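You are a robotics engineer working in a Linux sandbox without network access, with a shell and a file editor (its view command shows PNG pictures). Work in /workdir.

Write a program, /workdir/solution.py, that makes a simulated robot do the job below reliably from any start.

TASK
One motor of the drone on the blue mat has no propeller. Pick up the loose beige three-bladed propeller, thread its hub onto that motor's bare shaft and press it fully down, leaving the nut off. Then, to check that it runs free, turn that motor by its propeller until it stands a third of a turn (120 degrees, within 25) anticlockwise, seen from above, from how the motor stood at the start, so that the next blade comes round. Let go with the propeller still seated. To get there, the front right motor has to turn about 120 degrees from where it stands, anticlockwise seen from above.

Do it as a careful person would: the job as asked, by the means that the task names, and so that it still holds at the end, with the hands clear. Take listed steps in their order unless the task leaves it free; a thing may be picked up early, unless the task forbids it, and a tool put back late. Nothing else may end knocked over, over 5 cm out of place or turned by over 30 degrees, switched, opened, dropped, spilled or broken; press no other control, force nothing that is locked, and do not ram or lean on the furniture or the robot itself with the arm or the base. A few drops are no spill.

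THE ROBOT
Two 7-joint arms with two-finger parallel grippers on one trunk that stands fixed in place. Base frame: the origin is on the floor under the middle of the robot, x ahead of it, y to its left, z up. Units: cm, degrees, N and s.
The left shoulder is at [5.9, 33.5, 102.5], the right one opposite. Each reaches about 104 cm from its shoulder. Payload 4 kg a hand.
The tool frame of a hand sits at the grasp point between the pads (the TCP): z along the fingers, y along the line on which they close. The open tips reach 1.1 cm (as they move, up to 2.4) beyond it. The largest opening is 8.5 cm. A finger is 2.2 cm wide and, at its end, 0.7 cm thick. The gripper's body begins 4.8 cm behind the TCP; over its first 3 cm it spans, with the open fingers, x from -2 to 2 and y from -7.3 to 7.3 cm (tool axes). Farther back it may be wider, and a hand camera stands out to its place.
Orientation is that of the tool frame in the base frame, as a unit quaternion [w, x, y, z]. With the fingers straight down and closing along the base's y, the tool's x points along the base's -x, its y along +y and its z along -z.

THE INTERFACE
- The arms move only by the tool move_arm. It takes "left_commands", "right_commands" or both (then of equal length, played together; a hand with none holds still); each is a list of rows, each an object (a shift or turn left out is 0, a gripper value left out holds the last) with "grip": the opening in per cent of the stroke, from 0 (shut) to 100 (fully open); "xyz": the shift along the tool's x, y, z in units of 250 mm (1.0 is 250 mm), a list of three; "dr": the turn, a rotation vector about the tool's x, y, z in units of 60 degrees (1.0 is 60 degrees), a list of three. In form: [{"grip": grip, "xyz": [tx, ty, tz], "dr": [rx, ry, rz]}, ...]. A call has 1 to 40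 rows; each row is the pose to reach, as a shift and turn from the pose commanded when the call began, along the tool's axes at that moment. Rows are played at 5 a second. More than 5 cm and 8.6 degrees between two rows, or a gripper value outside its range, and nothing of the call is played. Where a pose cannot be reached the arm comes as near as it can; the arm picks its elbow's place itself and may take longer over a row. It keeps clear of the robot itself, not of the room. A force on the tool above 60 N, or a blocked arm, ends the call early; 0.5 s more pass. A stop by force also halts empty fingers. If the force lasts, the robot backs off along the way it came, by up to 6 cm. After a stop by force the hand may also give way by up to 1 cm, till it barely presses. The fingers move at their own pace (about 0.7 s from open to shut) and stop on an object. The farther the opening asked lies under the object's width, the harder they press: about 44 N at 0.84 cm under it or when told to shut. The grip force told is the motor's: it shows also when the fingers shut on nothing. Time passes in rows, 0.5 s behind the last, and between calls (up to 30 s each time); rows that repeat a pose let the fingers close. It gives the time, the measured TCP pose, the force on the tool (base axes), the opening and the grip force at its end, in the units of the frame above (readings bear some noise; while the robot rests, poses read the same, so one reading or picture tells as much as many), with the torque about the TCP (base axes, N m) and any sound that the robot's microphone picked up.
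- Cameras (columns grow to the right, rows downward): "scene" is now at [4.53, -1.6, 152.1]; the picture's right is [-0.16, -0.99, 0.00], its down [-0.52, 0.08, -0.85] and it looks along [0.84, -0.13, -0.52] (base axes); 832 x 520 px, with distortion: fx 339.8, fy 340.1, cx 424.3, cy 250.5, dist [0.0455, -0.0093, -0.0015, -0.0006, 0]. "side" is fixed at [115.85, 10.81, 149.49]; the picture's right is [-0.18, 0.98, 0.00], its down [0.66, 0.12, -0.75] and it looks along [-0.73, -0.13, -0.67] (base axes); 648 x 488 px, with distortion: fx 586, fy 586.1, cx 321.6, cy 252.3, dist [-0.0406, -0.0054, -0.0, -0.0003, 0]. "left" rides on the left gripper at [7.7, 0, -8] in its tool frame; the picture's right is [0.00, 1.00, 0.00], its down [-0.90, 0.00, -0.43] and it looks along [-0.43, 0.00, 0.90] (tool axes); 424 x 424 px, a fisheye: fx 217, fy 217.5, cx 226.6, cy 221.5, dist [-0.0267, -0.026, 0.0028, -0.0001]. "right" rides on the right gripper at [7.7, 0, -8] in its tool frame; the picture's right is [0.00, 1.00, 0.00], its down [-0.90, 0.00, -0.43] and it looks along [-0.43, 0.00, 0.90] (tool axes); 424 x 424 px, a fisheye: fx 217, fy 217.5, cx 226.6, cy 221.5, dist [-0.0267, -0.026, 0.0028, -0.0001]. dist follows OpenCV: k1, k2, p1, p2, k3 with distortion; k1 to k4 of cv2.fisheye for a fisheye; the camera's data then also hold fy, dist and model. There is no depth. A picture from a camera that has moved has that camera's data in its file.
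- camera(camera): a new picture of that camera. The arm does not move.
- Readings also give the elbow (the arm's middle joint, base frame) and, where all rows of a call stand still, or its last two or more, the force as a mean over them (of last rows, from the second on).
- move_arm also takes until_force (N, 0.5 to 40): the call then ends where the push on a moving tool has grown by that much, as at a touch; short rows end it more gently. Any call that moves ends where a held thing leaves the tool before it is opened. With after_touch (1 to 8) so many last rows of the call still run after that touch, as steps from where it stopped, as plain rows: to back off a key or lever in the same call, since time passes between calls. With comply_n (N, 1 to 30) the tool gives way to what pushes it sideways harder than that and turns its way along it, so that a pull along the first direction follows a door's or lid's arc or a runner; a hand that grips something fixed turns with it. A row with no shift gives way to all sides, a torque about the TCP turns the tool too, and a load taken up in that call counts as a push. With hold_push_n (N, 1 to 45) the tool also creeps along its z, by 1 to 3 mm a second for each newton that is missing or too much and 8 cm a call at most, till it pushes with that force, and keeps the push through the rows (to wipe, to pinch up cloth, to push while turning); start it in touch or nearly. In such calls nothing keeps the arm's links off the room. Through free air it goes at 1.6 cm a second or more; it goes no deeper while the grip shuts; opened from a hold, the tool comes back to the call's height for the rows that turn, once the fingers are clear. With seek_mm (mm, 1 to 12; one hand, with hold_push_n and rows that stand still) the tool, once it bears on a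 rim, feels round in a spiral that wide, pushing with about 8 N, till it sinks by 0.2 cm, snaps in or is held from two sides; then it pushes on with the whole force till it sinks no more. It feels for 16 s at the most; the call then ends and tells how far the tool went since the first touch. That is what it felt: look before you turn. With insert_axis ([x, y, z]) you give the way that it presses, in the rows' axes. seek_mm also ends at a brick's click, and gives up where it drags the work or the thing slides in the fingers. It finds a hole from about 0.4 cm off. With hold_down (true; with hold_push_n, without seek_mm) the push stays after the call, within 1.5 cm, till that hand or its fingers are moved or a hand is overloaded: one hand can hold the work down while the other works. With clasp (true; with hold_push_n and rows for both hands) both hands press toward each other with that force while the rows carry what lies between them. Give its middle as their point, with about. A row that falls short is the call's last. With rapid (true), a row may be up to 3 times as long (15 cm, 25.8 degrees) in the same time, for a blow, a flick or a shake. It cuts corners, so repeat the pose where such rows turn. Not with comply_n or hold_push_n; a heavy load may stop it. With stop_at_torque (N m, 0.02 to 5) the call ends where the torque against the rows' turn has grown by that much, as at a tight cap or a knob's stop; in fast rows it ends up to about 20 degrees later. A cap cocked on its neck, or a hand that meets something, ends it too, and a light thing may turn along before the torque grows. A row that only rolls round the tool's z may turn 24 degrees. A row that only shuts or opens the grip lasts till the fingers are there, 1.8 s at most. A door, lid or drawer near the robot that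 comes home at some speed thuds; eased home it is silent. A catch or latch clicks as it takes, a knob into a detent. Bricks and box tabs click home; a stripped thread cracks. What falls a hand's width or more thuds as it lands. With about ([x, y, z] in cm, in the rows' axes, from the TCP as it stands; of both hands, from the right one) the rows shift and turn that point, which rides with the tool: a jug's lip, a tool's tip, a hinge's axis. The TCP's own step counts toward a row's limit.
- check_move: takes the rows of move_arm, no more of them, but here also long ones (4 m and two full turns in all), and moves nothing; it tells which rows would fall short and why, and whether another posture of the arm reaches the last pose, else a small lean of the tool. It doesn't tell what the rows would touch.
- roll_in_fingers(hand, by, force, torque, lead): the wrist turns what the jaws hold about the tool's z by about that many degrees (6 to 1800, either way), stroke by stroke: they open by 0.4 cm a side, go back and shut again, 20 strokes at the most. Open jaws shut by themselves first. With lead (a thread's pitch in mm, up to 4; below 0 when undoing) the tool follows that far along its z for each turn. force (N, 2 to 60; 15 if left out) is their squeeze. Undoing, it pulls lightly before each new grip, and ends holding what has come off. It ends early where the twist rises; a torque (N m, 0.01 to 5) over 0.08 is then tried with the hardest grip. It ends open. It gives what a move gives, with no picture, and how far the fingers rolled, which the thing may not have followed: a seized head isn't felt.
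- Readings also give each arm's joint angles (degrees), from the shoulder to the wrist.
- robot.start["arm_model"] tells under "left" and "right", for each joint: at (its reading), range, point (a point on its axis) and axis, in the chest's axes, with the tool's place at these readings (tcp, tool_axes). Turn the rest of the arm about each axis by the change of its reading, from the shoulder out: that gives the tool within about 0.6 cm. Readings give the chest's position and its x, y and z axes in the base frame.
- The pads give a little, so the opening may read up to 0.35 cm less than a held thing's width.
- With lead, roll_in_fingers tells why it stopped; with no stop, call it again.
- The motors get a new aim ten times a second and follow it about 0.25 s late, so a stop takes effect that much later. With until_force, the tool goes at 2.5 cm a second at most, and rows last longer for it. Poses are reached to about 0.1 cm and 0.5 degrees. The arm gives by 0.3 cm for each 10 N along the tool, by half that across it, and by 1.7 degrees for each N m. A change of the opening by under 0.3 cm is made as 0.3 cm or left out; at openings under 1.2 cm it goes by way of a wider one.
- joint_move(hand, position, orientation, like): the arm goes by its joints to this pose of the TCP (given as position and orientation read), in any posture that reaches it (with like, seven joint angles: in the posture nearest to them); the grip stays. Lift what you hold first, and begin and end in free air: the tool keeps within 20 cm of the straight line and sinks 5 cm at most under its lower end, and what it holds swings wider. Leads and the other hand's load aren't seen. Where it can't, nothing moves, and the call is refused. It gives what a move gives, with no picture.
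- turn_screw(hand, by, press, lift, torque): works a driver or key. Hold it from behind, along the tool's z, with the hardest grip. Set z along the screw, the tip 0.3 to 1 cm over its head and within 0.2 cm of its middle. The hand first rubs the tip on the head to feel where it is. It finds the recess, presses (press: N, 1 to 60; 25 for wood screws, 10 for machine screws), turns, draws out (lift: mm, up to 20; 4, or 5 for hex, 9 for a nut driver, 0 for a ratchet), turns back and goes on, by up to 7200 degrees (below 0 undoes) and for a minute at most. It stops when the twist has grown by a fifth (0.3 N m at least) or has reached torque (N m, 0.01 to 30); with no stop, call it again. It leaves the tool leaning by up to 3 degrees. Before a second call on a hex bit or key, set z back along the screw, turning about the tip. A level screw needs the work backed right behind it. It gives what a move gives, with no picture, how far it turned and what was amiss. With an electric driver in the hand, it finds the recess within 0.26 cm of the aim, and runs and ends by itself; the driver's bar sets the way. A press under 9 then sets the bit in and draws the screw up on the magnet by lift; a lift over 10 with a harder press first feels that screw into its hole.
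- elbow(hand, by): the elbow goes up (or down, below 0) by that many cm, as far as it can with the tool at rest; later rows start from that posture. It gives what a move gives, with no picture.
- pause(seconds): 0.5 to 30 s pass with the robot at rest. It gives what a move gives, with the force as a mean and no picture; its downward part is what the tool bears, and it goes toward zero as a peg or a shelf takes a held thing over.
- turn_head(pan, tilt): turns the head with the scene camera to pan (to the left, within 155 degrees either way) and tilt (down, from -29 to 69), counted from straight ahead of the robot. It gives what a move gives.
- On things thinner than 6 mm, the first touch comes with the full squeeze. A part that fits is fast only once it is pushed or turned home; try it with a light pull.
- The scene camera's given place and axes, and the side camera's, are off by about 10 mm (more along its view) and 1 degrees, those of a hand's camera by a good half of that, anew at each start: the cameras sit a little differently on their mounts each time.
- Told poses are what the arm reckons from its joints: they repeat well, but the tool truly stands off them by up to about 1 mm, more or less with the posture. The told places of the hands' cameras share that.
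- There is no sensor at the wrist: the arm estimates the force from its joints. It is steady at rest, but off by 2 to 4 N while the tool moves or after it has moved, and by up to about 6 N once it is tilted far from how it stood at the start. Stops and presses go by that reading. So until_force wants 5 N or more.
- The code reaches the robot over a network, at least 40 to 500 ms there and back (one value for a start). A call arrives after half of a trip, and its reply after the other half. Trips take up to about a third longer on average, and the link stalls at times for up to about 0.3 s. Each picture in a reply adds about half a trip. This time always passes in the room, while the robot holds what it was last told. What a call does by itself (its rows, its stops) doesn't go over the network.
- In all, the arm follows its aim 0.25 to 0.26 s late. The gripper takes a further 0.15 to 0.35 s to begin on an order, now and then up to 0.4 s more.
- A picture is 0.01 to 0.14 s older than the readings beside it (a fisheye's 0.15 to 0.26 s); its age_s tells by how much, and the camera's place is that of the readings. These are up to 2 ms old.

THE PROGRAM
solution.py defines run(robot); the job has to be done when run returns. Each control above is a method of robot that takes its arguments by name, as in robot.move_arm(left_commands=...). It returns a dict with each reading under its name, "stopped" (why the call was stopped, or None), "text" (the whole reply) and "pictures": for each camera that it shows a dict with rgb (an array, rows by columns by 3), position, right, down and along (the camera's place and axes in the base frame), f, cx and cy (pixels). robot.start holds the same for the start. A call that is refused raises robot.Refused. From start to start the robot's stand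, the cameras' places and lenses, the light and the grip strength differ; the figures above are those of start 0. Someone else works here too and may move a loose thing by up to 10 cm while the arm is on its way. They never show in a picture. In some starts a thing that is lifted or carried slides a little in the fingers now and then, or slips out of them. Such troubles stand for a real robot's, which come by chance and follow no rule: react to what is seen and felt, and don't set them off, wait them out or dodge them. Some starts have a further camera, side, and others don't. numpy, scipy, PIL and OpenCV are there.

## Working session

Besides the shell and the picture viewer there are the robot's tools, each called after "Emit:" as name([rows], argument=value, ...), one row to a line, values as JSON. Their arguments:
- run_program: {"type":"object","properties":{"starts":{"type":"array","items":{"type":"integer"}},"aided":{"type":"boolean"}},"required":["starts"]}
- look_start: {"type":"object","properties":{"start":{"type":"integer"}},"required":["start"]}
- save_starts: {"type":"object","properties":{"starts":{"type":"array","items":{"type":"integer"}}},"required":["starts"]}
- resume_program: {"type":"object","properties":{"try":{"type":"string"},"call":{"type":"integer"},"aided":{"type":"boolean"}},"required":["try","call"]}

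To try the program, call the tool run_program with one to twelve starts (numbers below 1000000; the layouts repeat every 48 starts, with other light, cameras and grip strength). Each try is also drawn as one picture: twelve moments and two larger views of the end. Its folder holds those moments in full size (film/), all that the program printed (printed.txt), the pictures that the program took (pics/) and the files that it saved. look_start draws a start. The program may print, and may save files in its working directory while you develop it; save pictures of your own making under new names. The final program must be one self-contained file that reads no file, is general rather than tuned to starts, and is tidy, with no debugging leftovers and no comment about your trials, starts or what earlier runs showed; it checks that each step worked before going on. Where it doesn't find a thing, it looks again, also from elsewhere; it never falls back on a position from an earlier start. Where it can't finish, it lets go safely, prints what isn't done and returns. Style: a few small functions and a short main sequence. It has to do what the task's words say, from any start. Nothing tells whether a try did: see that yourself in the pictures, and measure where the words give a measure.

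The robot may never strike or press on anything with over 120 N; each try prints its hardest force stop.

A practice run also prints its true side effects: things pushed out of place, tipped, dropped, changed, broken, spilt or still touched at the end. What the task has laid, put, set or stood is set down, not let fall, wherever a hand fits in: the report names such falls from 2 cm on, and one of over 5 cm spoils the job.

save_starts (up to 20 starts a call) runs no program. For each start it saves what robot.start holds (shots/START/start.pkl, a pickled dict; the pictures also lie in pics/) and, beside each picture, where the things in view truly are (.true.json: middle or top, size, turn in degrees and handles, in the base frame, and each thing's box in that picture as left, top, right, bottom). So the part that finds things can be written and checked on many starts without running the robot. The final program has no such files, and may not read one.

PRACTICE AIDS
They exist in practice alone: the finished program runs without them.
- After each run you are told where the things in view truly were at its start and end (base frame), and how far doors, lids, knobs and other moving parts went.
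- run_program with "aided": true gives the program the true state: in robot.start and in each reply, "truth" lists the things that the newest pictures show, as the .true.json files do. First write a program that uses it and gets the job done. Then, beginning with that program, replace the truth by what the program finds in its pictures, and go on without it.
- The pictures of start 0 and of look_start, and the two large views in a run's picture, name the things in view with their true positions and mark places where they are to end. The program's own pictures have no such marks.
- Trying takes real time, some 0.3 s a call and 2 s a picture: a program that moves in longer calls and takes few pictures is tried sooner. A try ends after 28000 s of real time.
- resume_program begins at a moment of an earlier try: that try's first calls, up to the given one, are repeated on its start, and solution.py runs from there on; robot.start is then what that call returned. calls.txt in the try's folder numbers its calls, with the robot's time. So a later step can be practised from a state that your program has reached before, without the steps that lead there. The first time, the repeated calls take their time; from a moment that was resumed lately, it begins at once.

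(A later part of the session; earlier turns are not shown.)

```bash
cd /workdir; python3 -c "
from PIL import Image
ims=[Image.open(f'shots/{s}/pics/000_scene.png') for s in [1,2,3,4,13,14]]
W=Image.new('RGB',(832*2,520*3))
for i,im in enumerate(ims): W.paste(im,((i%2)*832,(i//2)*520))
W.save('/tmp/m.png')
ims=[Image.open(f'shots/{s}/pics/000_side.png') for s in [1,2,3,4,13,14]]
W=Image.new('RGB',(648*3,488*2))
for i,im in enumerate(ims): W.paste(im,((i%3)*648,(i//3)*488))
W.save('/tmp/m2.png')
"; cat shots/14/pics/*.true.json
```

```text
{"time_s": 0.0, "things": [{"name": "front right motor", "centre": [75.3, -8.0, 83.1], "handles": [[75.3, -8.0, 83.0]], "moves": "turns", "axis": [0.0, 0.0, 1.0], "pivot": [75.3, -8.0, 82.4], "now": -0.0, "shut_open": [0.0, 360.0]}, {"name": "propeller nut", "centre": [74.8, -26.1, 84.8], "size": [0.9, 0.8, 0.6], "yaw": -90.0, "tilt": 0, "foot_top_z": [84.5, 85.2]}, {"name": "propeller", "centre": [74.6, -27.5, 84.2], "size": [10.2, 11.4, 0.7], "yaw": -90.0, "tilt": 0, "foot_top_z": [83.8, 84.5], "box": [66, 275, 98, 308]}, {"name": "propeller", "centre": [62.3, 4.5, 80.4], "size": [11.4, 10.4, 0.7], "yaw": -90.0, "tilt": 2, "foot_top_z": [79.9, 80.9], "box": [151, 233, 203, 274]}, {"name": "front left motor", "centre": [74.8, -26.1, 83.1], "handles": [[74.8, -26.1, 83.0]], "moves": "turns", "axis": [0.0, 0.0, 1.0], "pivot": [74.8, -26.1, 82.4], "now": -0.0, "shut_open": [0.0, 360.0], "box": [77, 284, 89, 297]}, {"name": "brass insert", "centre": [69.5, 12.0, 82.2], "moves": "slides", "axis": [0.0, 0.0, -1.0], "now": 0.0, "shut_open": [0.0, 0.5]}, {"name": "printed camera mount", "centre": [69.5, 12.0, 81.2], "size": [4.4, 3.2, 1.4], "yaw": -90.0, "tilt": 0, "foot_top_z": [80.5, 81.9], "box": [203, 274, 221, 285]}, {"name": "circuit board",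 "centre": [70.0, 19.0, 80.6], "size": [3.6, 3.6, 0.3], "yaw": -90.0, "tilt": 0, "foot_top_z": [80.5, 80.8], "box": [235, 275, 251, 287]}, {"name": "circuit board", "centre": [70.0, 24.0, 80.6], "size": [3.6, 3.6, 0.3], "yaw": -82.0, "tilt": 0, "foot_top_z": [80.5, 80.8], "box": [254, 274, 270, 287]}, {"name": "front battery strap", "centre": [84.1, -17.3, 86.5], "moves": "turns", "axis": [-0.03, -1.0, 0.0], "pivot": [84.0, -17.3, 84.6], "now": -0.0, "shut_open": [-12.0, 35.0]}, {"name": "racing drone", "centre": [81.8, -17.2, 85.3], "size": [27.3, 25.5, 9.2], "yaw": 116.0, "tilt": 0, "foot_top_z": [80.7, 89.9], "box": [78, 278, 157, 332]}]}{"time_s": 0.0, "things": [{"name": "front right motor", "centre": [75.3, -8.0, 83.1], "handles": [[75.3, -8.0, 83.0]], "moves": "turns", "axis": [0.0, 0.0, 1.0], "pivot": [75.3, -8.0, 82.4], "now": -0.0, "shut_open": [0.0, 360.0]}, {"name": "propeller nut", "centre": [74.8, -26.1, 84.8], "size": [0.9, 0.8, 0.6], "yaw": -90.0, "tilt": 0, "foot_top_z": [84.5, 85.2]}, {"name": "propeller", "centre": [74.6, -27.5, 84.2], "size": [10.2, 11.4, 0.7], "yaw": -90.0, "tilt": 0, "foot_top_z": [83.8, 84.5], "box": [200, 284, 246, 319]}, {"name": "propeller", "centre": [62.3, 4.5, 80.4], "size": [11.4, 10.4, 0.7], "yaw": -90.0, "tilt": 2, "foot_top_z": [79.9, 80.9], "box": [344, 224, 382, 261]}, {"name": "front left motor", "centre": [74.8, -26.1, 83.1], "handles": [[74.8, -26.1, 83.0]], "moves": "turns", "axis": [0.0, 0.0, 1.0], "pivot": [74.8, -26.1, 82.4], "now": -0.0, "shut_open": [0.0, 360.0], "box": [223, 293, 236, 307]}, {"name": "brass insert", "centre": [69.5, 12.0, 82.2], "moves": "slides", "axis": [0.0, 0.0, -1.0], "now": 0.0, "shut_open": [0.0, 0.5]}, {"name": "printed camera mount", "centre": [69.5, 12.0, 81.2], "size": [4.4, 3.2, 1.4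], "yaw": -90.0, "tilt": 0, "foot_top_z": [80.5, 81.9], "box": [366, 259, 381, 272]}, {"name": "circuit board", "centre": [70.0, 19.0, 80.6], "size": [3.6, 3.6, 0.3], "yaw": -90.0, "tilt": 0, "foot_top_z": [80.5, 80.8], "box": [383, 258, 395, 270]}, {"name": "circuit board", "centre": [70.0, 24.0, 80.6], "size": [3.6, 3.6, 0.3], "yaw": -82.0, "tilt": 0, "foot_top_z": [80.5, 80.8], "box": [394, 256, 404, 269]}, {"name": "front battery strap", "centre": [84.1, -17.3, 86.5], "moves": "turns", "axis": [-0.03, -1.0, 0.0], "pivot": [84.0, -17.3, 84.6], "now": -0.0, "shut_open": [-12.0, 35.0], "box": [254, 322, 277, 346]}, {"name": "racing drone", "centre": [81.8, -17.2, 85.3], "size": [27.3, 25.5, 9.2], "yaw": 116.0, "tilt": 0, "foot_top_z": [80.7, 89.9], "box": [217, 282, 304, 337]}]}{"time_s": 0.0, "things": [{"name": "front right motor", "centre": [75.3, -8.0, 83.1], "handles": [[75.3, -8.0, 83.0]], "moves": "turns", "axis": [0.0, 0.0, 1.0], "pivot": [75.3, -8.0, 82.4], "now": -0.0, "shut_open": [0.0, 360.0], "box": [432, 238, 443, 250]}, {"name": "propeller nut", "centre": [74.8, -26.1, 84.8], "size": [0.9, 0.8, 0.6], "yaw": -90.0, "tilt": 0, "foot_top_z": [84.5, 85.2]}, {"name": "propeller", "centre": [74.6, -27.5, 84.2], "size": [10.2, 11.4, 0.7], "yaw": -90.0, "tilt": 0, "foot_top_z": [83.8, 84.5], "box": [485, 228, 524, 255]}, {"name": "propeller", "centre": [62.3, 4.5, 80.4], "size": [11.4, 10.4, 0.7], "yaw": -90.0, "tilt": 2, "foot_top_z": [79.9, 80.9], "box": [371, 272, 416, 304]}, {"name": "front left motor", "centre": [74.8, -26.1, 83.1], "handles": [[74.8, -26.1, 83.0]], "moves": "turns", "axis": [0.0, 0.0, 1.0], "pivot": [74.8, -26.1, 82.4], "now": -0.0, "shut_open": [0.0, 360.0], "box": [496, 237, 506, 249]}, {"name": "brass insert", "centre": [69.5, 12.0, 82.2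], "moves": "slides", "axis": [0.0, 0.0, -1.0], "now": 0.0, "shut_open": [0.0, 0.5]}, {"name": "printed camera mount", "centre": [69.5, 12.0, 81.2], "size": [4.4, 3.2, 1.4], "yaw": -90.0, "tilt": 0, "foot_top_z": [80.5, 81.9], "box": [359, 263, 375, 273]}, {"name": "circuit board", "centre": [70.0, 19.0, 80.6], "size": [3.6, 3.6, 0.3], "yaw": -90.0, "tilt": 0, "foot_top_z": [80.5, 80.8], "box": [335, 262, 349, 273]}, {"name": "circuit board", "centre": [70.0, 24.0, 80.6], "size": [3.6, 3.6, 0.3], "yaw": -82.0, "tilt": 0, "foot_top_z": [80.5, 80.8], "box": [317, 263, 331, 273]}, {"name": "front battery strap", "centre": [84.1, -17.3, 86.5], "moves": "turns", "axis": [-0.03, -1.0, 0.0], "pivot": [84.0, -17.3, 84.6], "now": -0.0, "shut_open": [-12.0, 35.0], "box": [458, 205, 475, 226]}, {"name": "racing drone", "centre": [81.8, -17.2, 85.3], "size": [27.3, 25.5, 9.2], "yaw": 116.0, "tilt": 0, "foot_top_z": [80.7, 89.9], "box": [428, 212, 509, 255]}]}{"time_s": 0.0, "things": [{"name": "front right motor", "centre": [75.3, -8.0, 83.1], "handles": [[75.3, -8.0, 83.0]], "moves": "turns", "axis": [0.0, 0.0, 1.0], "pivot": [75.3, -8.0, 82.4], "now": -0.0, "shut_open": [0.0, 360.0], "box": [188, 433, 214, 461]}, {"name": "propeller nut", "centre": [74.8, -26.1, 84.8], "size": [0.9, 0.8, 0.6], "yaw": -90.0, "tilt": 0, "foot_top_z": [84.5, 85.2], "box": [55, 383, 66, 393]}, {"name": "propeller", "centre": [74.6, -27.5, 84.2], "size": [10.2, 11.4, 0.7], "yaw": -90.0, "tilt": 0, "foot_top_z": [83.8, 84.5], "box": [13, 356, 111, 441]}, {"name": "propeller", "centre": [62.3, 4.5, 80.4], "size": [11.4, 10.4, 0.7], "yaw": -90.0, "tilt": 2, "foot_top_z": [79.9, 80.9], "box": [311, 354, 398, 432]}, {"name": "front left motor", "centre": [74.8, -26.1, 83.1], "handles": [[74.8, -26.1, 83.0]],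 "moves": "turns", "axis": [0.0, 0.0, 1.0], "pivot": [74.8, -26.1, 82.4], "now": -0.0, "shut_open": [0.0, 360.0], "box": [51, 382, 78, 409]}, {"name": "brass insert", "centre": [69.5, 12.0, 82.2], "moves": "slides", "axis": [0.0, 0.0, -1.0], "now": 0.0, "shut_open": [0.0, 0.5], "box": [385, 457, 390, 463]}, {"name": "printed camera mount", "centre": [69.5, 12.0, 81.2], "size": [4.4, 3.2, 1.4], "yaw": -90.0, "tilt": 0, "foot_top_z": [80.5, 81.9], "box": [365, 447, 408, 484]}, {"name": "circuit board", "centre": [70.0, 19.0, 80.6], "size": [3.6, 3.6, 0.3], "yaw": -90.0, "tilt": 0, "foot_top_z": [80.5, 80.8], "box": [427, 470, 466, 509]}, {"name": "circuit board", "centre": [70.0, 24.0, 80.6], "size": [3.6, 3.6, 0.3], "yaw": -82.0, "tilt": 0, "foot_top_z": [80.5, 80.8], "box": [474, 485, 508, 509]}, {"name": "front battery strap", "centre": [84.1, -17.3, 86.5], "moves": "turns", "axis": [-0.03, -1.0, 0.0], "pivot": [84.0, -17.3, 84.6], "now": -0.0, "shut_open": [-12.0, 35.0], "box": [50, 456, 117, 503]}, {"name": "racing drone", "centre": [81.8, -17.2, 85.3], "size": [27.3, 25.5, 9.2], "yaw": 116.0, "tilt": 0, "foot_top_z": [80.7, 89.9], "box": [-18, 383, 225, 510]}]}
```

View /tmp/m.png

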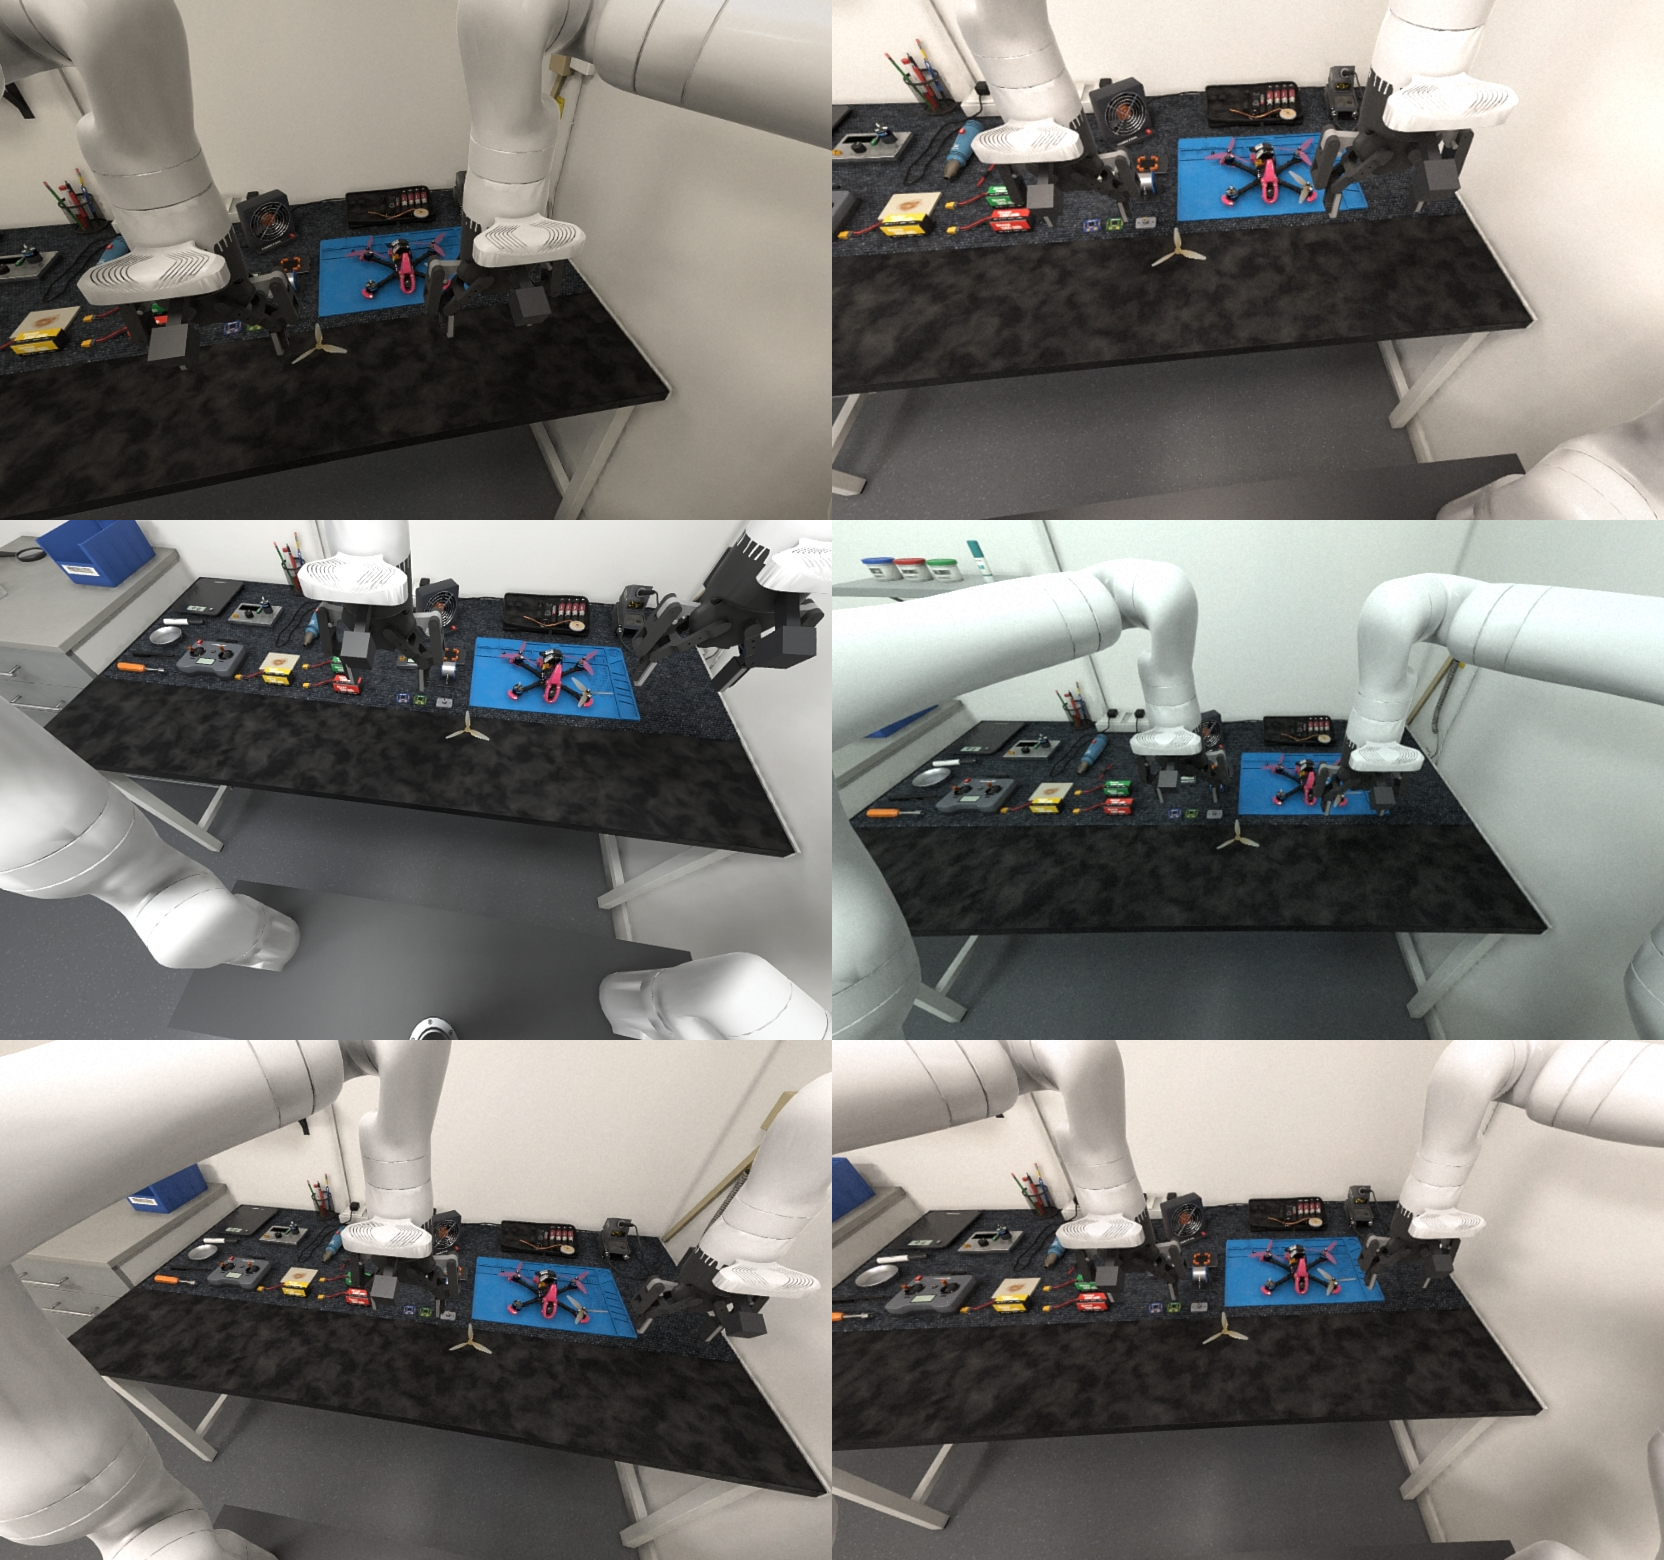

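View /tmp/m2.png

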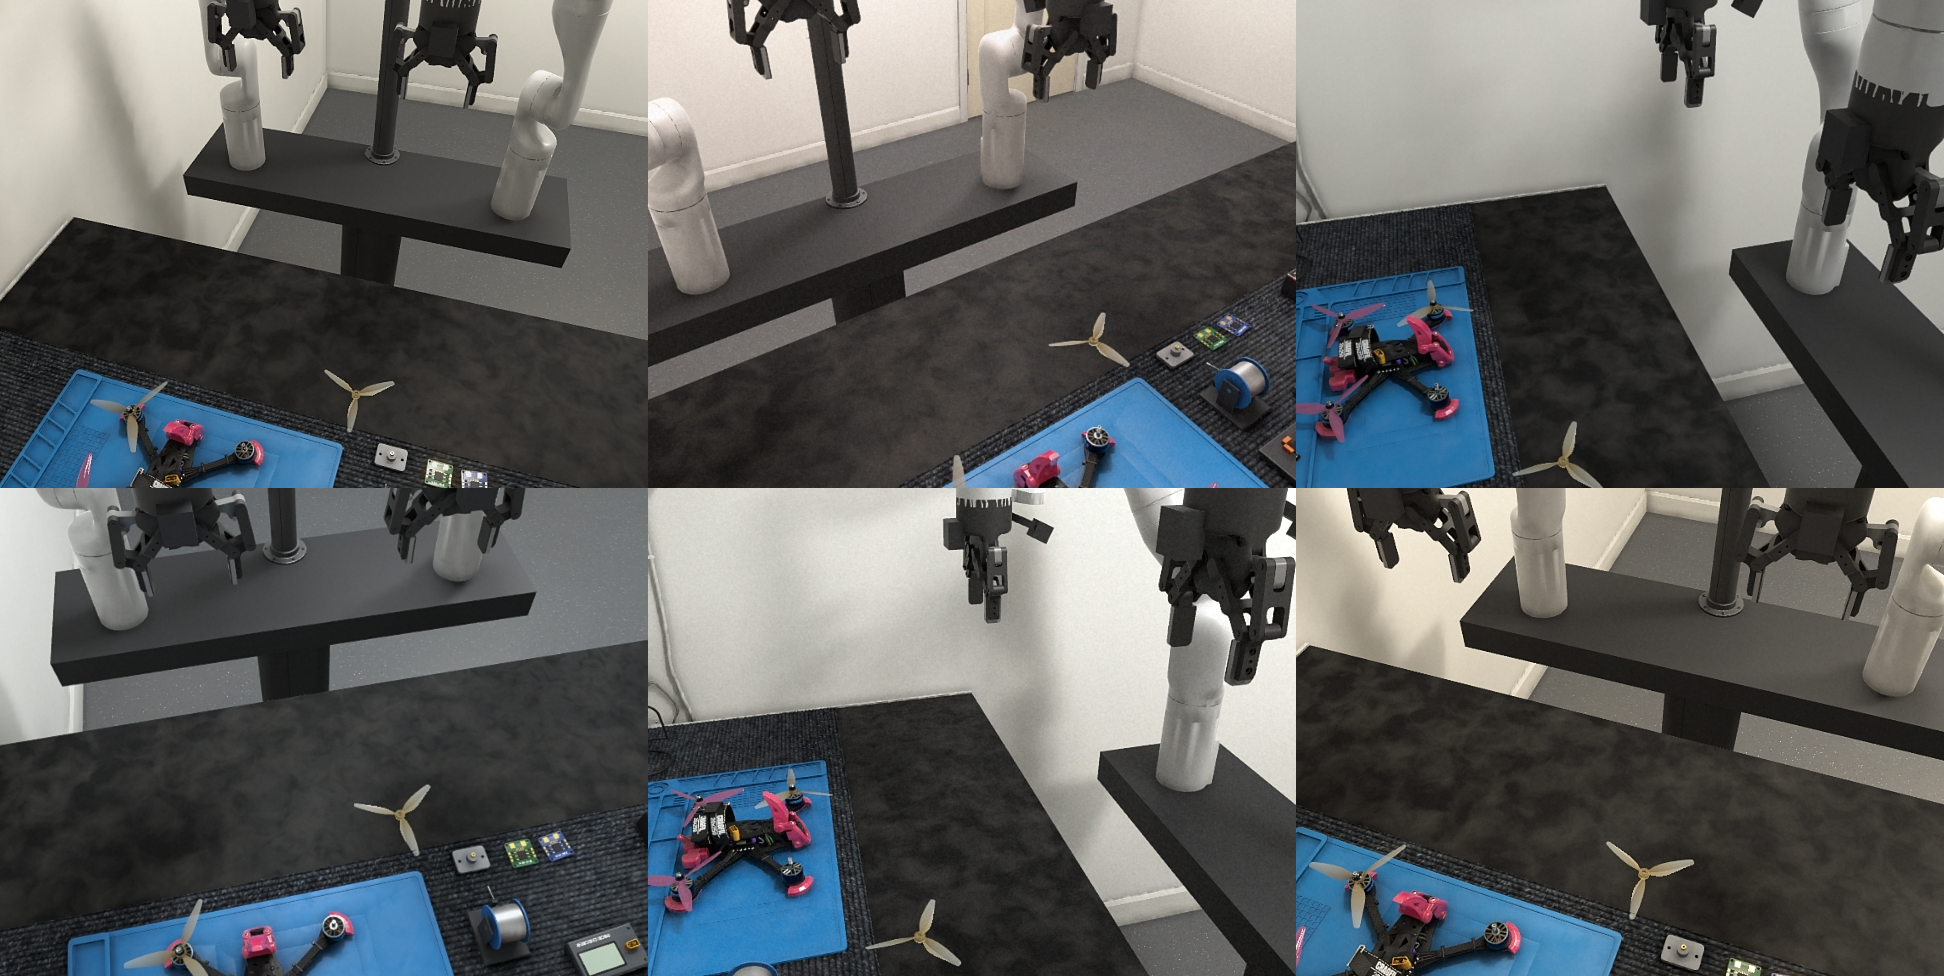

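```bash
mkdir -p /workdir/dev; cd /workdir; cat > dev/lib.py <<'E'
import pickle
import numpy as np, cv2
from scipy.spatial.transform import Rotation as Rot

UP = np.array([0, 0, 1.0])
def rotm(q): return Rot.from_quat([q[1], q[2], q[3], q[0]]).as_matrix()
def quat(R):
    x, y, z, w = Rot.from_matrix(R).as_quat(); return [w, x, y, z]
def lean(az, tilt, flip=True):
    a, t = np.radians(az), np.radians(tilt)
    h = np.array([np.cos(a), np.sin(a), 0])
    z = h*np.sin(t) - UP*np.cos(t)
    x = (h*np.cos(t) + UP*np.sin(t)) * (1 if flip else -1)
    return np.column_stack([x, np.cross(z, x), z])

class Arm:
    def __init__(s, robot, side):
        s.robot, s.side = robot, side
        s.read(robot.start); s.log = []
    def read(s, r):
        s.r = r
        s.p = np.array(r[s.side+'_position']); s.R = rotm(r[s.side+'_orientation'])
        s.F = np.array(r[s.side+'_force']); s.w = r[s.side+'_width']
        return r
    def rows(s, poses, grip=None):
        out = []
        for p, R in poses:
            row = {'xyz': (s.R.T @ (p - s.p) / 25).tolist(), 'dr': (np.degrees(Rot.from_matrix(s.R.T @ R).as_rotvec()) / 60).tolist()}
            if grip is not None: row['grip'] = grip
            out.append(row)
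        return out
    def play(s, rows, **kw):
        return s.read(s.robot.move_arm(**{s.side+'_commands': rows}, **kw))
    def go(s, p, R=None, grip=None, step=3.0, turn=7.0, hold=0, **kw):
        p = np.array(p, float); R = s.R if R is None else R
        rv = Rot.from_matrix(s.R.T @ R).as_rotvec()
        n = int(max(1, np.ceil(np.linalg.norm(p - s.p)/step), np.ceil(np.degrees(np.linalg.norm(rv))/turn)))
        poses = [(s.p + (p - s.p)*k/n, s.R @ Rot.from_rotvec(rv*k/n).as_matrix()) for k in range(1, n+1)]
        poses += poses[-1:]*hold
        return s.play(s.rows(poses, grip), **kw)
    def grip(s, g, n=1):
        return s.play([{'grip': g}]*n)
    def say(s, tag=''):
        r = s.r
        print(tag, s.side, 't', r['time'], 'p', s.p, 'F', s.F, 'M', r[s.side+'_moment'], 'w', s.w, 'ff', r[s.side+'_finger_force'], 'q', r[s.side+'_joint angles'], 'stop', r['stopped'])

SHOTS = []
def shot(robot, cam, tag):
    r = robot.camera(camera=cam)
    SHOTS.append((tag, cam, r))
    pickle.dump(SHOTS, open('shots.pkl', 'wb'))
    return r
def thing(r, name, near=None):
    c = [t for t in r.get('truth', []) if t['name'] == name]
    if near is not None: c = [t for t in c if np.linalg.norm(np.array(t['centre'][:2]) - near[:2]) < 12]
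    return c[0] if c else None
E
cat > dev/e1.py <<'E'
def run(robot):
    print(robot.start['truth'] if 'truth' in robot.start else None)
    A = Arm(robot, 'right'); L = Arm(robot, 'left')
    P = np.array([67.3, 4.5, 80.4]); M = np.array([80.3, -8, 83.1])
    r = A.go([48, -18, 108], lean(90, 0))
    print(r['text'], list(r['pictures']), r.keys()); A.say()
    A.go([55, -10, 104], lean(10, 20)); A.say()
    R = lean(0, 35)
    for h in (16, 8, 4):
        A.go(P + [-1, 0, h], R); A.say(h)
        r = shot(robot, 'right', f'prop{h}')
    print(r['text'], r.get('truth'))
    A.grip(16); A.say()
    shot(robot, 'right', 'prop closed')
    A.grip(100)
    A.go(P + [-1, 0, 14], R)
    R = lean(20, 35)
    for h in (14, 8, 4):
        A.go(M + [-1, 0, h], R); A.say(h)
        r = shot(robot, 'right', f'motor{h}')
    A.go(M + [-8, -8, 18], R)
    L.go(P + [-6, 5, 14], lean(-30, 25, False)); L.say()
    L.go(P + [1, 0, 5], lean(-30, 30, False)); L.say()
    shot(robot, 'left', 'propside')
    L.go(P + [-1, 0, 14], lean(-30, 30, False)); L.say()
    A.go(M + [-18, -18, 22], R)
    L.go(M + [-1, 1, 10], lean(-30, 35, False)); L.say()
    L.go(M + [-1, 1, 4], lean(-30, 35, False)); L.say()
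    shot(robot, 'left', 'motorside')
E
cat dev/lib.py dev/e1.py > solution.py
```

```text
(no output)
```

Emit:
run_program(starts=[0], aided=true)

```text
start 0: the program ran to its end; ended at 43 s after 27 calls; force stops 0; side effects: none; picture: runs/004_start0/film.png
truly, at the start (base frame, cm): front right motor middle [80.3, -8.0, 83.1], turned to -0.0 degrees (shut 0.0, open 360.0); propeller middle [67.3, 4.5, 80.4], turned -90.0 degrees; printed camera mount middle [74.5, 12.0, 81.2], turned -90.0 degrees; circuit board middle [75.0, 19.0, 80.6], turned -90.0 degrees; circuit board middle [75.0, 24.0, 80.6], turned -82.0 degrees
truly, at the end (base frame, cm): front right motor middle [80.3, -8.0, 83.1], turned to -0.0 degrees (shut 0.0, open 360.0); racing drone middle [86.8, -17.2, 85.3], turned 116.0 degrees; front battery strap middle [89.1, -17.3, 86.5], turned to -0.0 degrees (shut -12.0, open 35.0); propeller nut middle [93.9, -8.4, 84.9], turned -90.0 degrees; propeller middle [94.7, -7.6, 84.2], turned -90.0 degrees; rear right motor middle [93.9, -8.4, 83.1], turned to -0.0 degrees (shut 0.0, open 360.0); rear battery strap middle [91.7, -16.7, 86.5], turned to 0.0 degrees (shut -12.0, open 35.0); silicone work mat middle [89.7, -17.5, 80.8], turned -90.0 degrees; propeller middle [67.3, 4.5, 80.4], turned -90.0 degrees; propeller nut middle [79.8, -26.1, 84.8], turned -90.0 degrees; propeller middle [79.6, -27.5, 84.2], turned -90.0 degrees; front left motor middle [79.8, -26.1, 83.1], turned to -0.0 degrees (shut 0.0, open 360.0); solder reel middle [84.5, 12.0, 84.3], turned to -0.0 degrees (shut 0.0, open 360.0); solder dispenser middle [83.6, 12.0, 82.9], turned -90.0 degrees; printed camera mount middle [74.5,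 12.0, 81.2], turned -90.0 degrees; propeller nut middle [93.4, -26.4, 84.9], turned -90.0 degrees
truly, parts that move: front right motor turns from 0 (shut) to 360 (open) degrees: -0 at the start, -0 to -0 on the way, -0 at the end; front left motor turns from 0 (shut) to 360 (open) degrees: -0 at the start, -0 to -0 on the way, -0 at the end; front battery strap turns from -12 (shut) to 35 (open) degrees: -0 at the start, -0 to -0 on the way, -0 at the end; rear battery strap turns from -12 (shut) to 35 (open) degrees: 0 at the start, 0 to 0 on the way, 0 at the end; solder reel turns from 0 (shut) to 360 (open) degrees: -0 at the start, -0 to -0 on the way, -0 at the end; rear right motor turns from 0 (shut) to 360 (open) degrees: -0 at the start, -0 to -0 on the way, -0 at the end; brass insert slides from 0 (shut) to 5 (open) mm: 0 at the start, 0 to 0 on the way, 0 at the end; rear left motor turns from 0 (shut) to 360 (open) degrees: -0 at the start, -0 to -0 on the way, -0 at the end
e': [9.6, 7.0, 1.7], 'yaw': -90.0, 'tilt': 0, 'foot_top_z': [80.5, 82.2]}, {'name': 'racing drone', 'centre': [86.8, -17.2, 85.3], 'size': [27.3, 25.5, 9.2], 'yaw': 116.0, 'tilt': 0, 'foot_top_z': [80.7, 89.9]}, {'name': 'propeller', 'centre': [94.7, -7.6, 84.2], 'size': [11.1, 11.0, 0.7], 'yaw': -90.0, 'tilt': 0, 'foot_top_z': [83.8, 84.6]}, {'name': 'propeller nut', 'centre': [93.9, -8.4, 84.9], 'size': [0.9, 0.8, 0.6], 'yaw': -90.0, 'tilt': 0, 'foot_top_z': [84.6, 85.2]}, {'name': 'rear right motor', 'centre': [93.9, -8.4, 83.1], 'handles': [[93.9, -8.4, 83.0]], 'moves': 'turns', 'axis': [0.0, 0.0, 1.0], 'pivot': [93.9, -8.4, 82.4], 'now': -0.0, 'shut_open': [0.0, 360.0]}, {'name': 'battery checker', 'centre': [90.0, 24.0, 81.7], 'size': [8.8, 5.2, 2.4], 'yaw': -86.0, 'tilt': 0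, 'foot_top_z': [80.5, 82.9]}, {'name': 'front battery strap', 'centre': [89.1, -17.3, 86.5], 'moves': 'turns', 'axis': [-0.03, -1.0, 0.0], 'pivot': [89.0, -17.3, 84.6], 'now': -0.0, 'shut_open': [-12.0, 35.0]}, {'name': 'rear battery strap', 'centre': [91.7, -16.7, 86.5], 'moves': 'turns', 'axis': [0.03, 1.0, 0.0], 'pivot': [91.6, -17.3, 84.6], 'now': 0.0, 'shut_open': [-12.0, 35.0]}]
 right t 14.9 p [66.31  4.5  84.39] F [ 0.  -2.3 -0.6] M [0.04, -0.08, 0.17] w 1.41 ff 0.0 q [39.2, 50.3, -4.0, 78.7, 50.7, 33.7, -80.4] stop None
14 right t 21.5 p [79.35 -7.92 97.32] F [-0.1 -3.4 -0.6] M [0.27, 0.02, 0.23] w 8.51 ff 0.1 q [4.4, 48.8, -31.9, 62.1, 35.9, 41.2, -19.6] stop None
8 right t 23.4 p [79.28 -8.05 91.09] F [-0.3 -2.9 -0.2] M [0.09, 0.01, 0.2] w 8.51 ff 0.1 q [4.8, 52.1, -29.3, 67.1, 39.9, 33.5, -24.3] stop None
4 right t 25.1 p [79.3  -7.94 87.13] F [-0.5 -3.1  0.8] M [0.24, -0.05, 0.17] w 8.51 ff 0.0 q [6.0, 54.4, -26.2, 69.3, 41.3, 28.4, -26.7] stop None
 left t 30.9 p [61.24  9.5  94.39] F [-0.5  0.6 -0.9] M [-0.1, -0.05, 0.01] w 8.51 ff 0.1 q [-5.4, 36.1, -42.4, 91.8, 35.5, 38.7, 160.5] stop None
 left t 32.8 p [68.35  4.46 85.4 ] F [-1.3 -1.8 -1.2] M [0.26, -0.21, 0.26] w 8.51 ff 0.0 q [5.9, 48.5, -30.4, 85.6, 45.9, 25.6, 150.8] stop None
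 left t 35.0 p [66.28  4.57 94.44] F [ 0.5 -1.2 -1. ] M [0.2, 0.01, 0.14] w 8.51 ff 0.0 q [1.1, 40.9, -39.2, 84.6, 40.3, 35.5, 156.1] stop None
 left t 40.3 p [79.41 -6.97 93.11] F [ 0.5 -0.5 -1.9] M [-0.02, 0.04, -0.05] w 8.51 ff 0.1 q [16.5, 61.4, -37.4, 44.9, 42.2, 47.4, 163.2] stop None
 left t 42.4 p [79.18 -7.08 87.09] F [-1.3 -1.8 -1. ] M [0.3, -0.23, 0.16] w 8.51 ff 0.0 q [16.3, 64.1, -34.8, 50.3, 44.4, 39.6, 159.9] stop None
```

```bash
cd /workdir; ls -R runs/004_start0 | head -60; cut -c1-260 runs/004_start0/printed.txt | head -80; cat runs/004_start0/calls.txt | cut -c1-200 | head -30
```

```text
runs/004_start0:
calls.txt
film
film.png
pics
printed.txt
shots.pkl
solution.py

runs/004_start0/film:
00_0s.png
01_7s.png
02_7s.png
03_12s.png
04_18s.png
05_23s.png
06_23s.png
07_31s.png
08_38s.png
09_43s.png
10_43s.png
11_43s.png

runs/004_start0/pics:
000_left.json
000_left.png
000_right.json
000_right.png
000_scene.json
000_scene.png
000_side.json
000_side.png
005_right.json
005_right.png
007_right.json
007_right.png
010_right.json
010_right.png
012_right.json
012_right.png
017_right.json
017_right.png
020_right.json
020_right.png
022_right.json
022_right.png
027_left.json
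027_left.png
033_left.json
033_left.png
[{'name': 'front right motor', 'centre': [80.3, -8.0, 83.1], 'handles': [[80.3, -8.0, 83.0]], 'moves': 'turns', 'axis': [0.0, 0.0, 1.0], 'pivot': [80.3, -8.0, 82.4], 'now': -0.0, 'shut_open': [0.0, 360.0]}, {'name': 'propeller', 'centre': [67.3, 4.5, 80.4], 's
time: 3.3
left_position: [42.51, 17.56, 108.95]
left_orientation: [0.0, 0.0, 1.0, 0.0]
left_force: [1.7, 0.6, 0.6]
left_moment: [-0.12, 0.24, -0.02]
left_width: 8.51
left_finger_force: 0.1
left_joint angles: [-10.0, 16.2, -44.2, 84.3, 11.2, 84.1, 145.9]
left_elbow: [17.01, 35.7, 143.01]
right_position: [48.02, -17.95, 107.96]
right_orientation: [0.001, 0.705, 0.709, -0.002]
right_force: [0.1, 0.9, -1.8]
right_moment: [-0.12, 0.04, -0.1]
right_width: 8.51
right_finger_force: 0.1
right_joint angles: [-11.0, 25.6, -49.4, 76.4, 19.3, 86.7, 53.5]
right_elbow: [23.28, -37.1, 140.6]
right joints allow a turn about the tool's z of: [250.0, -150.0]
chest position: [0.0, 0.0, 102.47]
chest axes: [[1.0, 0.0, 0.0], [0.0, 1.0, 0.0], [0.0, 0.0, 1.0]]
head pan, tilt: [-9.0, 31.6] [] dict_keys(['stopped', 'text', 'time', 'left_position', 'left_orientation', 'left_force', 'left_moment', 'left_width', 'left_finger_force', 'left_joint angles', 'left_elbow', 'right_position', 'right_orientation', 'right_force', 
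 right t 3.3 p [ 48.02 -17.95 107.96] F [ 0.1  0.9 -1.8] M [-0.12, 0.04, -0.1] w 8.51 ff 0.1 q [-11.0, 25.6, -49.4, 76.4, 19.3, 86.7, 53.5] stop None
 right t 6.5 p [ 55.04 -10.03 104.08] F [-1.3 -2.3  1.2] M [0.17, -0.04, 0.12] w 8.51 ff 0.0 q [8.5, 21.9, -28.6, 86.7, 21.5, 56.8, -33.3] stop None
16 right t 8.9 p [66.3   4.46 96.34] F [-1.  -0.8 -1.1] M [0.05, -0.26, 0.05] w 8.51 ff 0.1 q [35.4, 42.2, -11.3, 71.2, 43.0, 47.8, -66.0] stop None
8 right t 10.7 p [66.35  4.48 88.49] F [ 0.4 -2.3 -0.7] M [0.12, 0.06, 0.17] w 8.51 ff 0.0 q [37.2, 47.0, -7.3, 77.3, 48.7, 37.6, -75.7] stop None
4 right t 12.4 p [66.34  4.49 84.38] F [ 1.1 -1.7  0.5] M [0.05, 0.08, 0.12] w 8.51 ff 0.0 q [39.2, 50.3, -3.9, 78.7, 50.7, 33.6, -80.5] stop None
taken [{'name': 'front right motor', 'centre': [80.3, -8.0, 83.1], 'handles': [[80.3, -8.0, 83.0]], 'moves': 'turns', 'axis': [0.0, 0.0, 1.0], 'pivot': [80.3, -8.0, 82.4], 'now': -0.0, 'shut_open': [0.0, 360.0]}, {'name': 'propeller', 'centre': [67.3, 4.5, 80.
 right t 14.9 p [66.31  4.5  84.39] F [ 0.  -2.3 -0.6] M [0.04, -0.08, 0.17] w 1.41 ff 0.0 q [39.2, 50.3, -4.0, 78.7, 50.7, 33.7, -80.4] stop None
14 right t 21.5 p [79.35 -7.92 97.32] F [-0.1 -3.4 -0.6] M [0.27, 0.02, 0.23] w 8.51 ff 0.1 q [4.4, 48.8, -31.9, 62.1, 35.9, 41.2, -19.6] stop None
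8 right t 23.4 p [79.28 -8.05 91.09] F [-0.3 -2.9 -0.2] M [0.09, 0.01, 0.2] w 8.51 ff 0.1 q [4.8, 52.1, -29.3, 67.1, 39.9, 33.5, -24.3] stop None
4 right t 25.1 p [79.3  -7.94 87.13] F [-0.5 -3.1  0.8] M [0.24, -0.05, 0.17] w 8.51 ff 0.0 q [6.0, 54.4, -26.2, 69.3, 41.3, 28.4, -26.7] stop None
 left t 30.9 p [61.24  9.5  94.39] F [-0.5  0.6 -0.9] M [-0.1, -0.05, 0.01] w 8.51 ff 0.1 q [-5.4, 36.1, -42.4, 91.8, 35.5, 38.7, 160.5] stop None
 left t 32.8 p [68.35  4.46 85.4 ] F [-1.3 -1.8 -1.2] M [0.26, -0.21, 0.26] w 8.51 ff 0.0 q [5.9, 48.5, -30.4, 85.6, 45.9, 25.6, 150.8] stop None
 left t 35.0 p [66.28  4.57 94.44] F [ 0.5 -1.2 -1. ] M [0.2, 0.01, 0.14] w 8.51 ff 0.0 q [1.1, 40.9, -39.2, 84.6, 40.3, 35.5, 156.1] stop None
 left t 40.3 p [79.41 -6.97 93.11] F [ 0.5 -0.5 -1.9] M [-0.02, 0.04, -0.05] w 8.51 ff 0.1 q [16.5, 61.4, -37.4, 44.9, 42.2, 47.4, 163.2] stop None
 left t 42.4 p [79.18 -7.08 87.09] F [-1.3 -1.8 -1. ] M [0.3, -0.23, 0.16] w 8.51 ff 0.0 q [16.3, 64.1, -34.8, 50.3, 44.4, 39.6, 159.9] stop None
1 3.3 s move_arm
2 6.5 s move_arm
3 8.9 s move_arm
4 9.2 s camera
5 10.7 s move_arm
6 11.0 s camera
7 12.4 s move_arm
8 12.7 s camera
9 14.9 s move_arm
10 15.2 s camera
11 17.5 s move_arm
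12 19.1 s move_arm
13 21.5 s move_arm
14 21.8 s camera
15 23.4 s move_arm
16 23.8 s camera
17 25.1 s move_arm
18 25.4 s camera
19 28.2 s move_arm
20 30.9 s move_arm
21 32.8 s move_arm
22 33.1 s camera
23 35.0 s move_arm
24 37.5 s move_arm
25 40.3 s move_arm
26 42.4 s move_arm
27 42.7 s camera
```

```bash
cd /workdir; cat > dev/mont.py <<'E'
import sys, cv2, numpy as np
def mont(ims, cols, out='/tmp/m.png'):
    h=max(i.shape[0] for i in ims); w=max(i.shape[1] for i in ims)
    rows=-(-len(ims)//cols)
    W=np.zeros((rows*h,cols*w,3),np.uint8)
    for k,i in enumerate(ims):
        if i.ndim==2: i=np.dstack([i]*3)
        W[k//cols*h:k//cols*h+i.shape[0],k%cols*w:k%cols*w+i.shape[1]]=i
    cv2.imwrite(out,W)
if __name__=='__main__':
    cols=int(sys.argv[1]); sc=float(sys.argv[2])
    mont([cv2.resize(cv2.imread(f),None,fx=sc,fy=sc,interpolation=cv2.INTER_CUBIC) for f in sys.argv[3:]],cols)
E
cd runs/004_start0/pics; python3 /workdir/dev/mont.py 3 1.3 005_right.png 007_right.png 010_right.png 012_right.png 017_right.png 020_right.png 022_right.png 027_left.png 033_left.png
```

```text
(no output)
```

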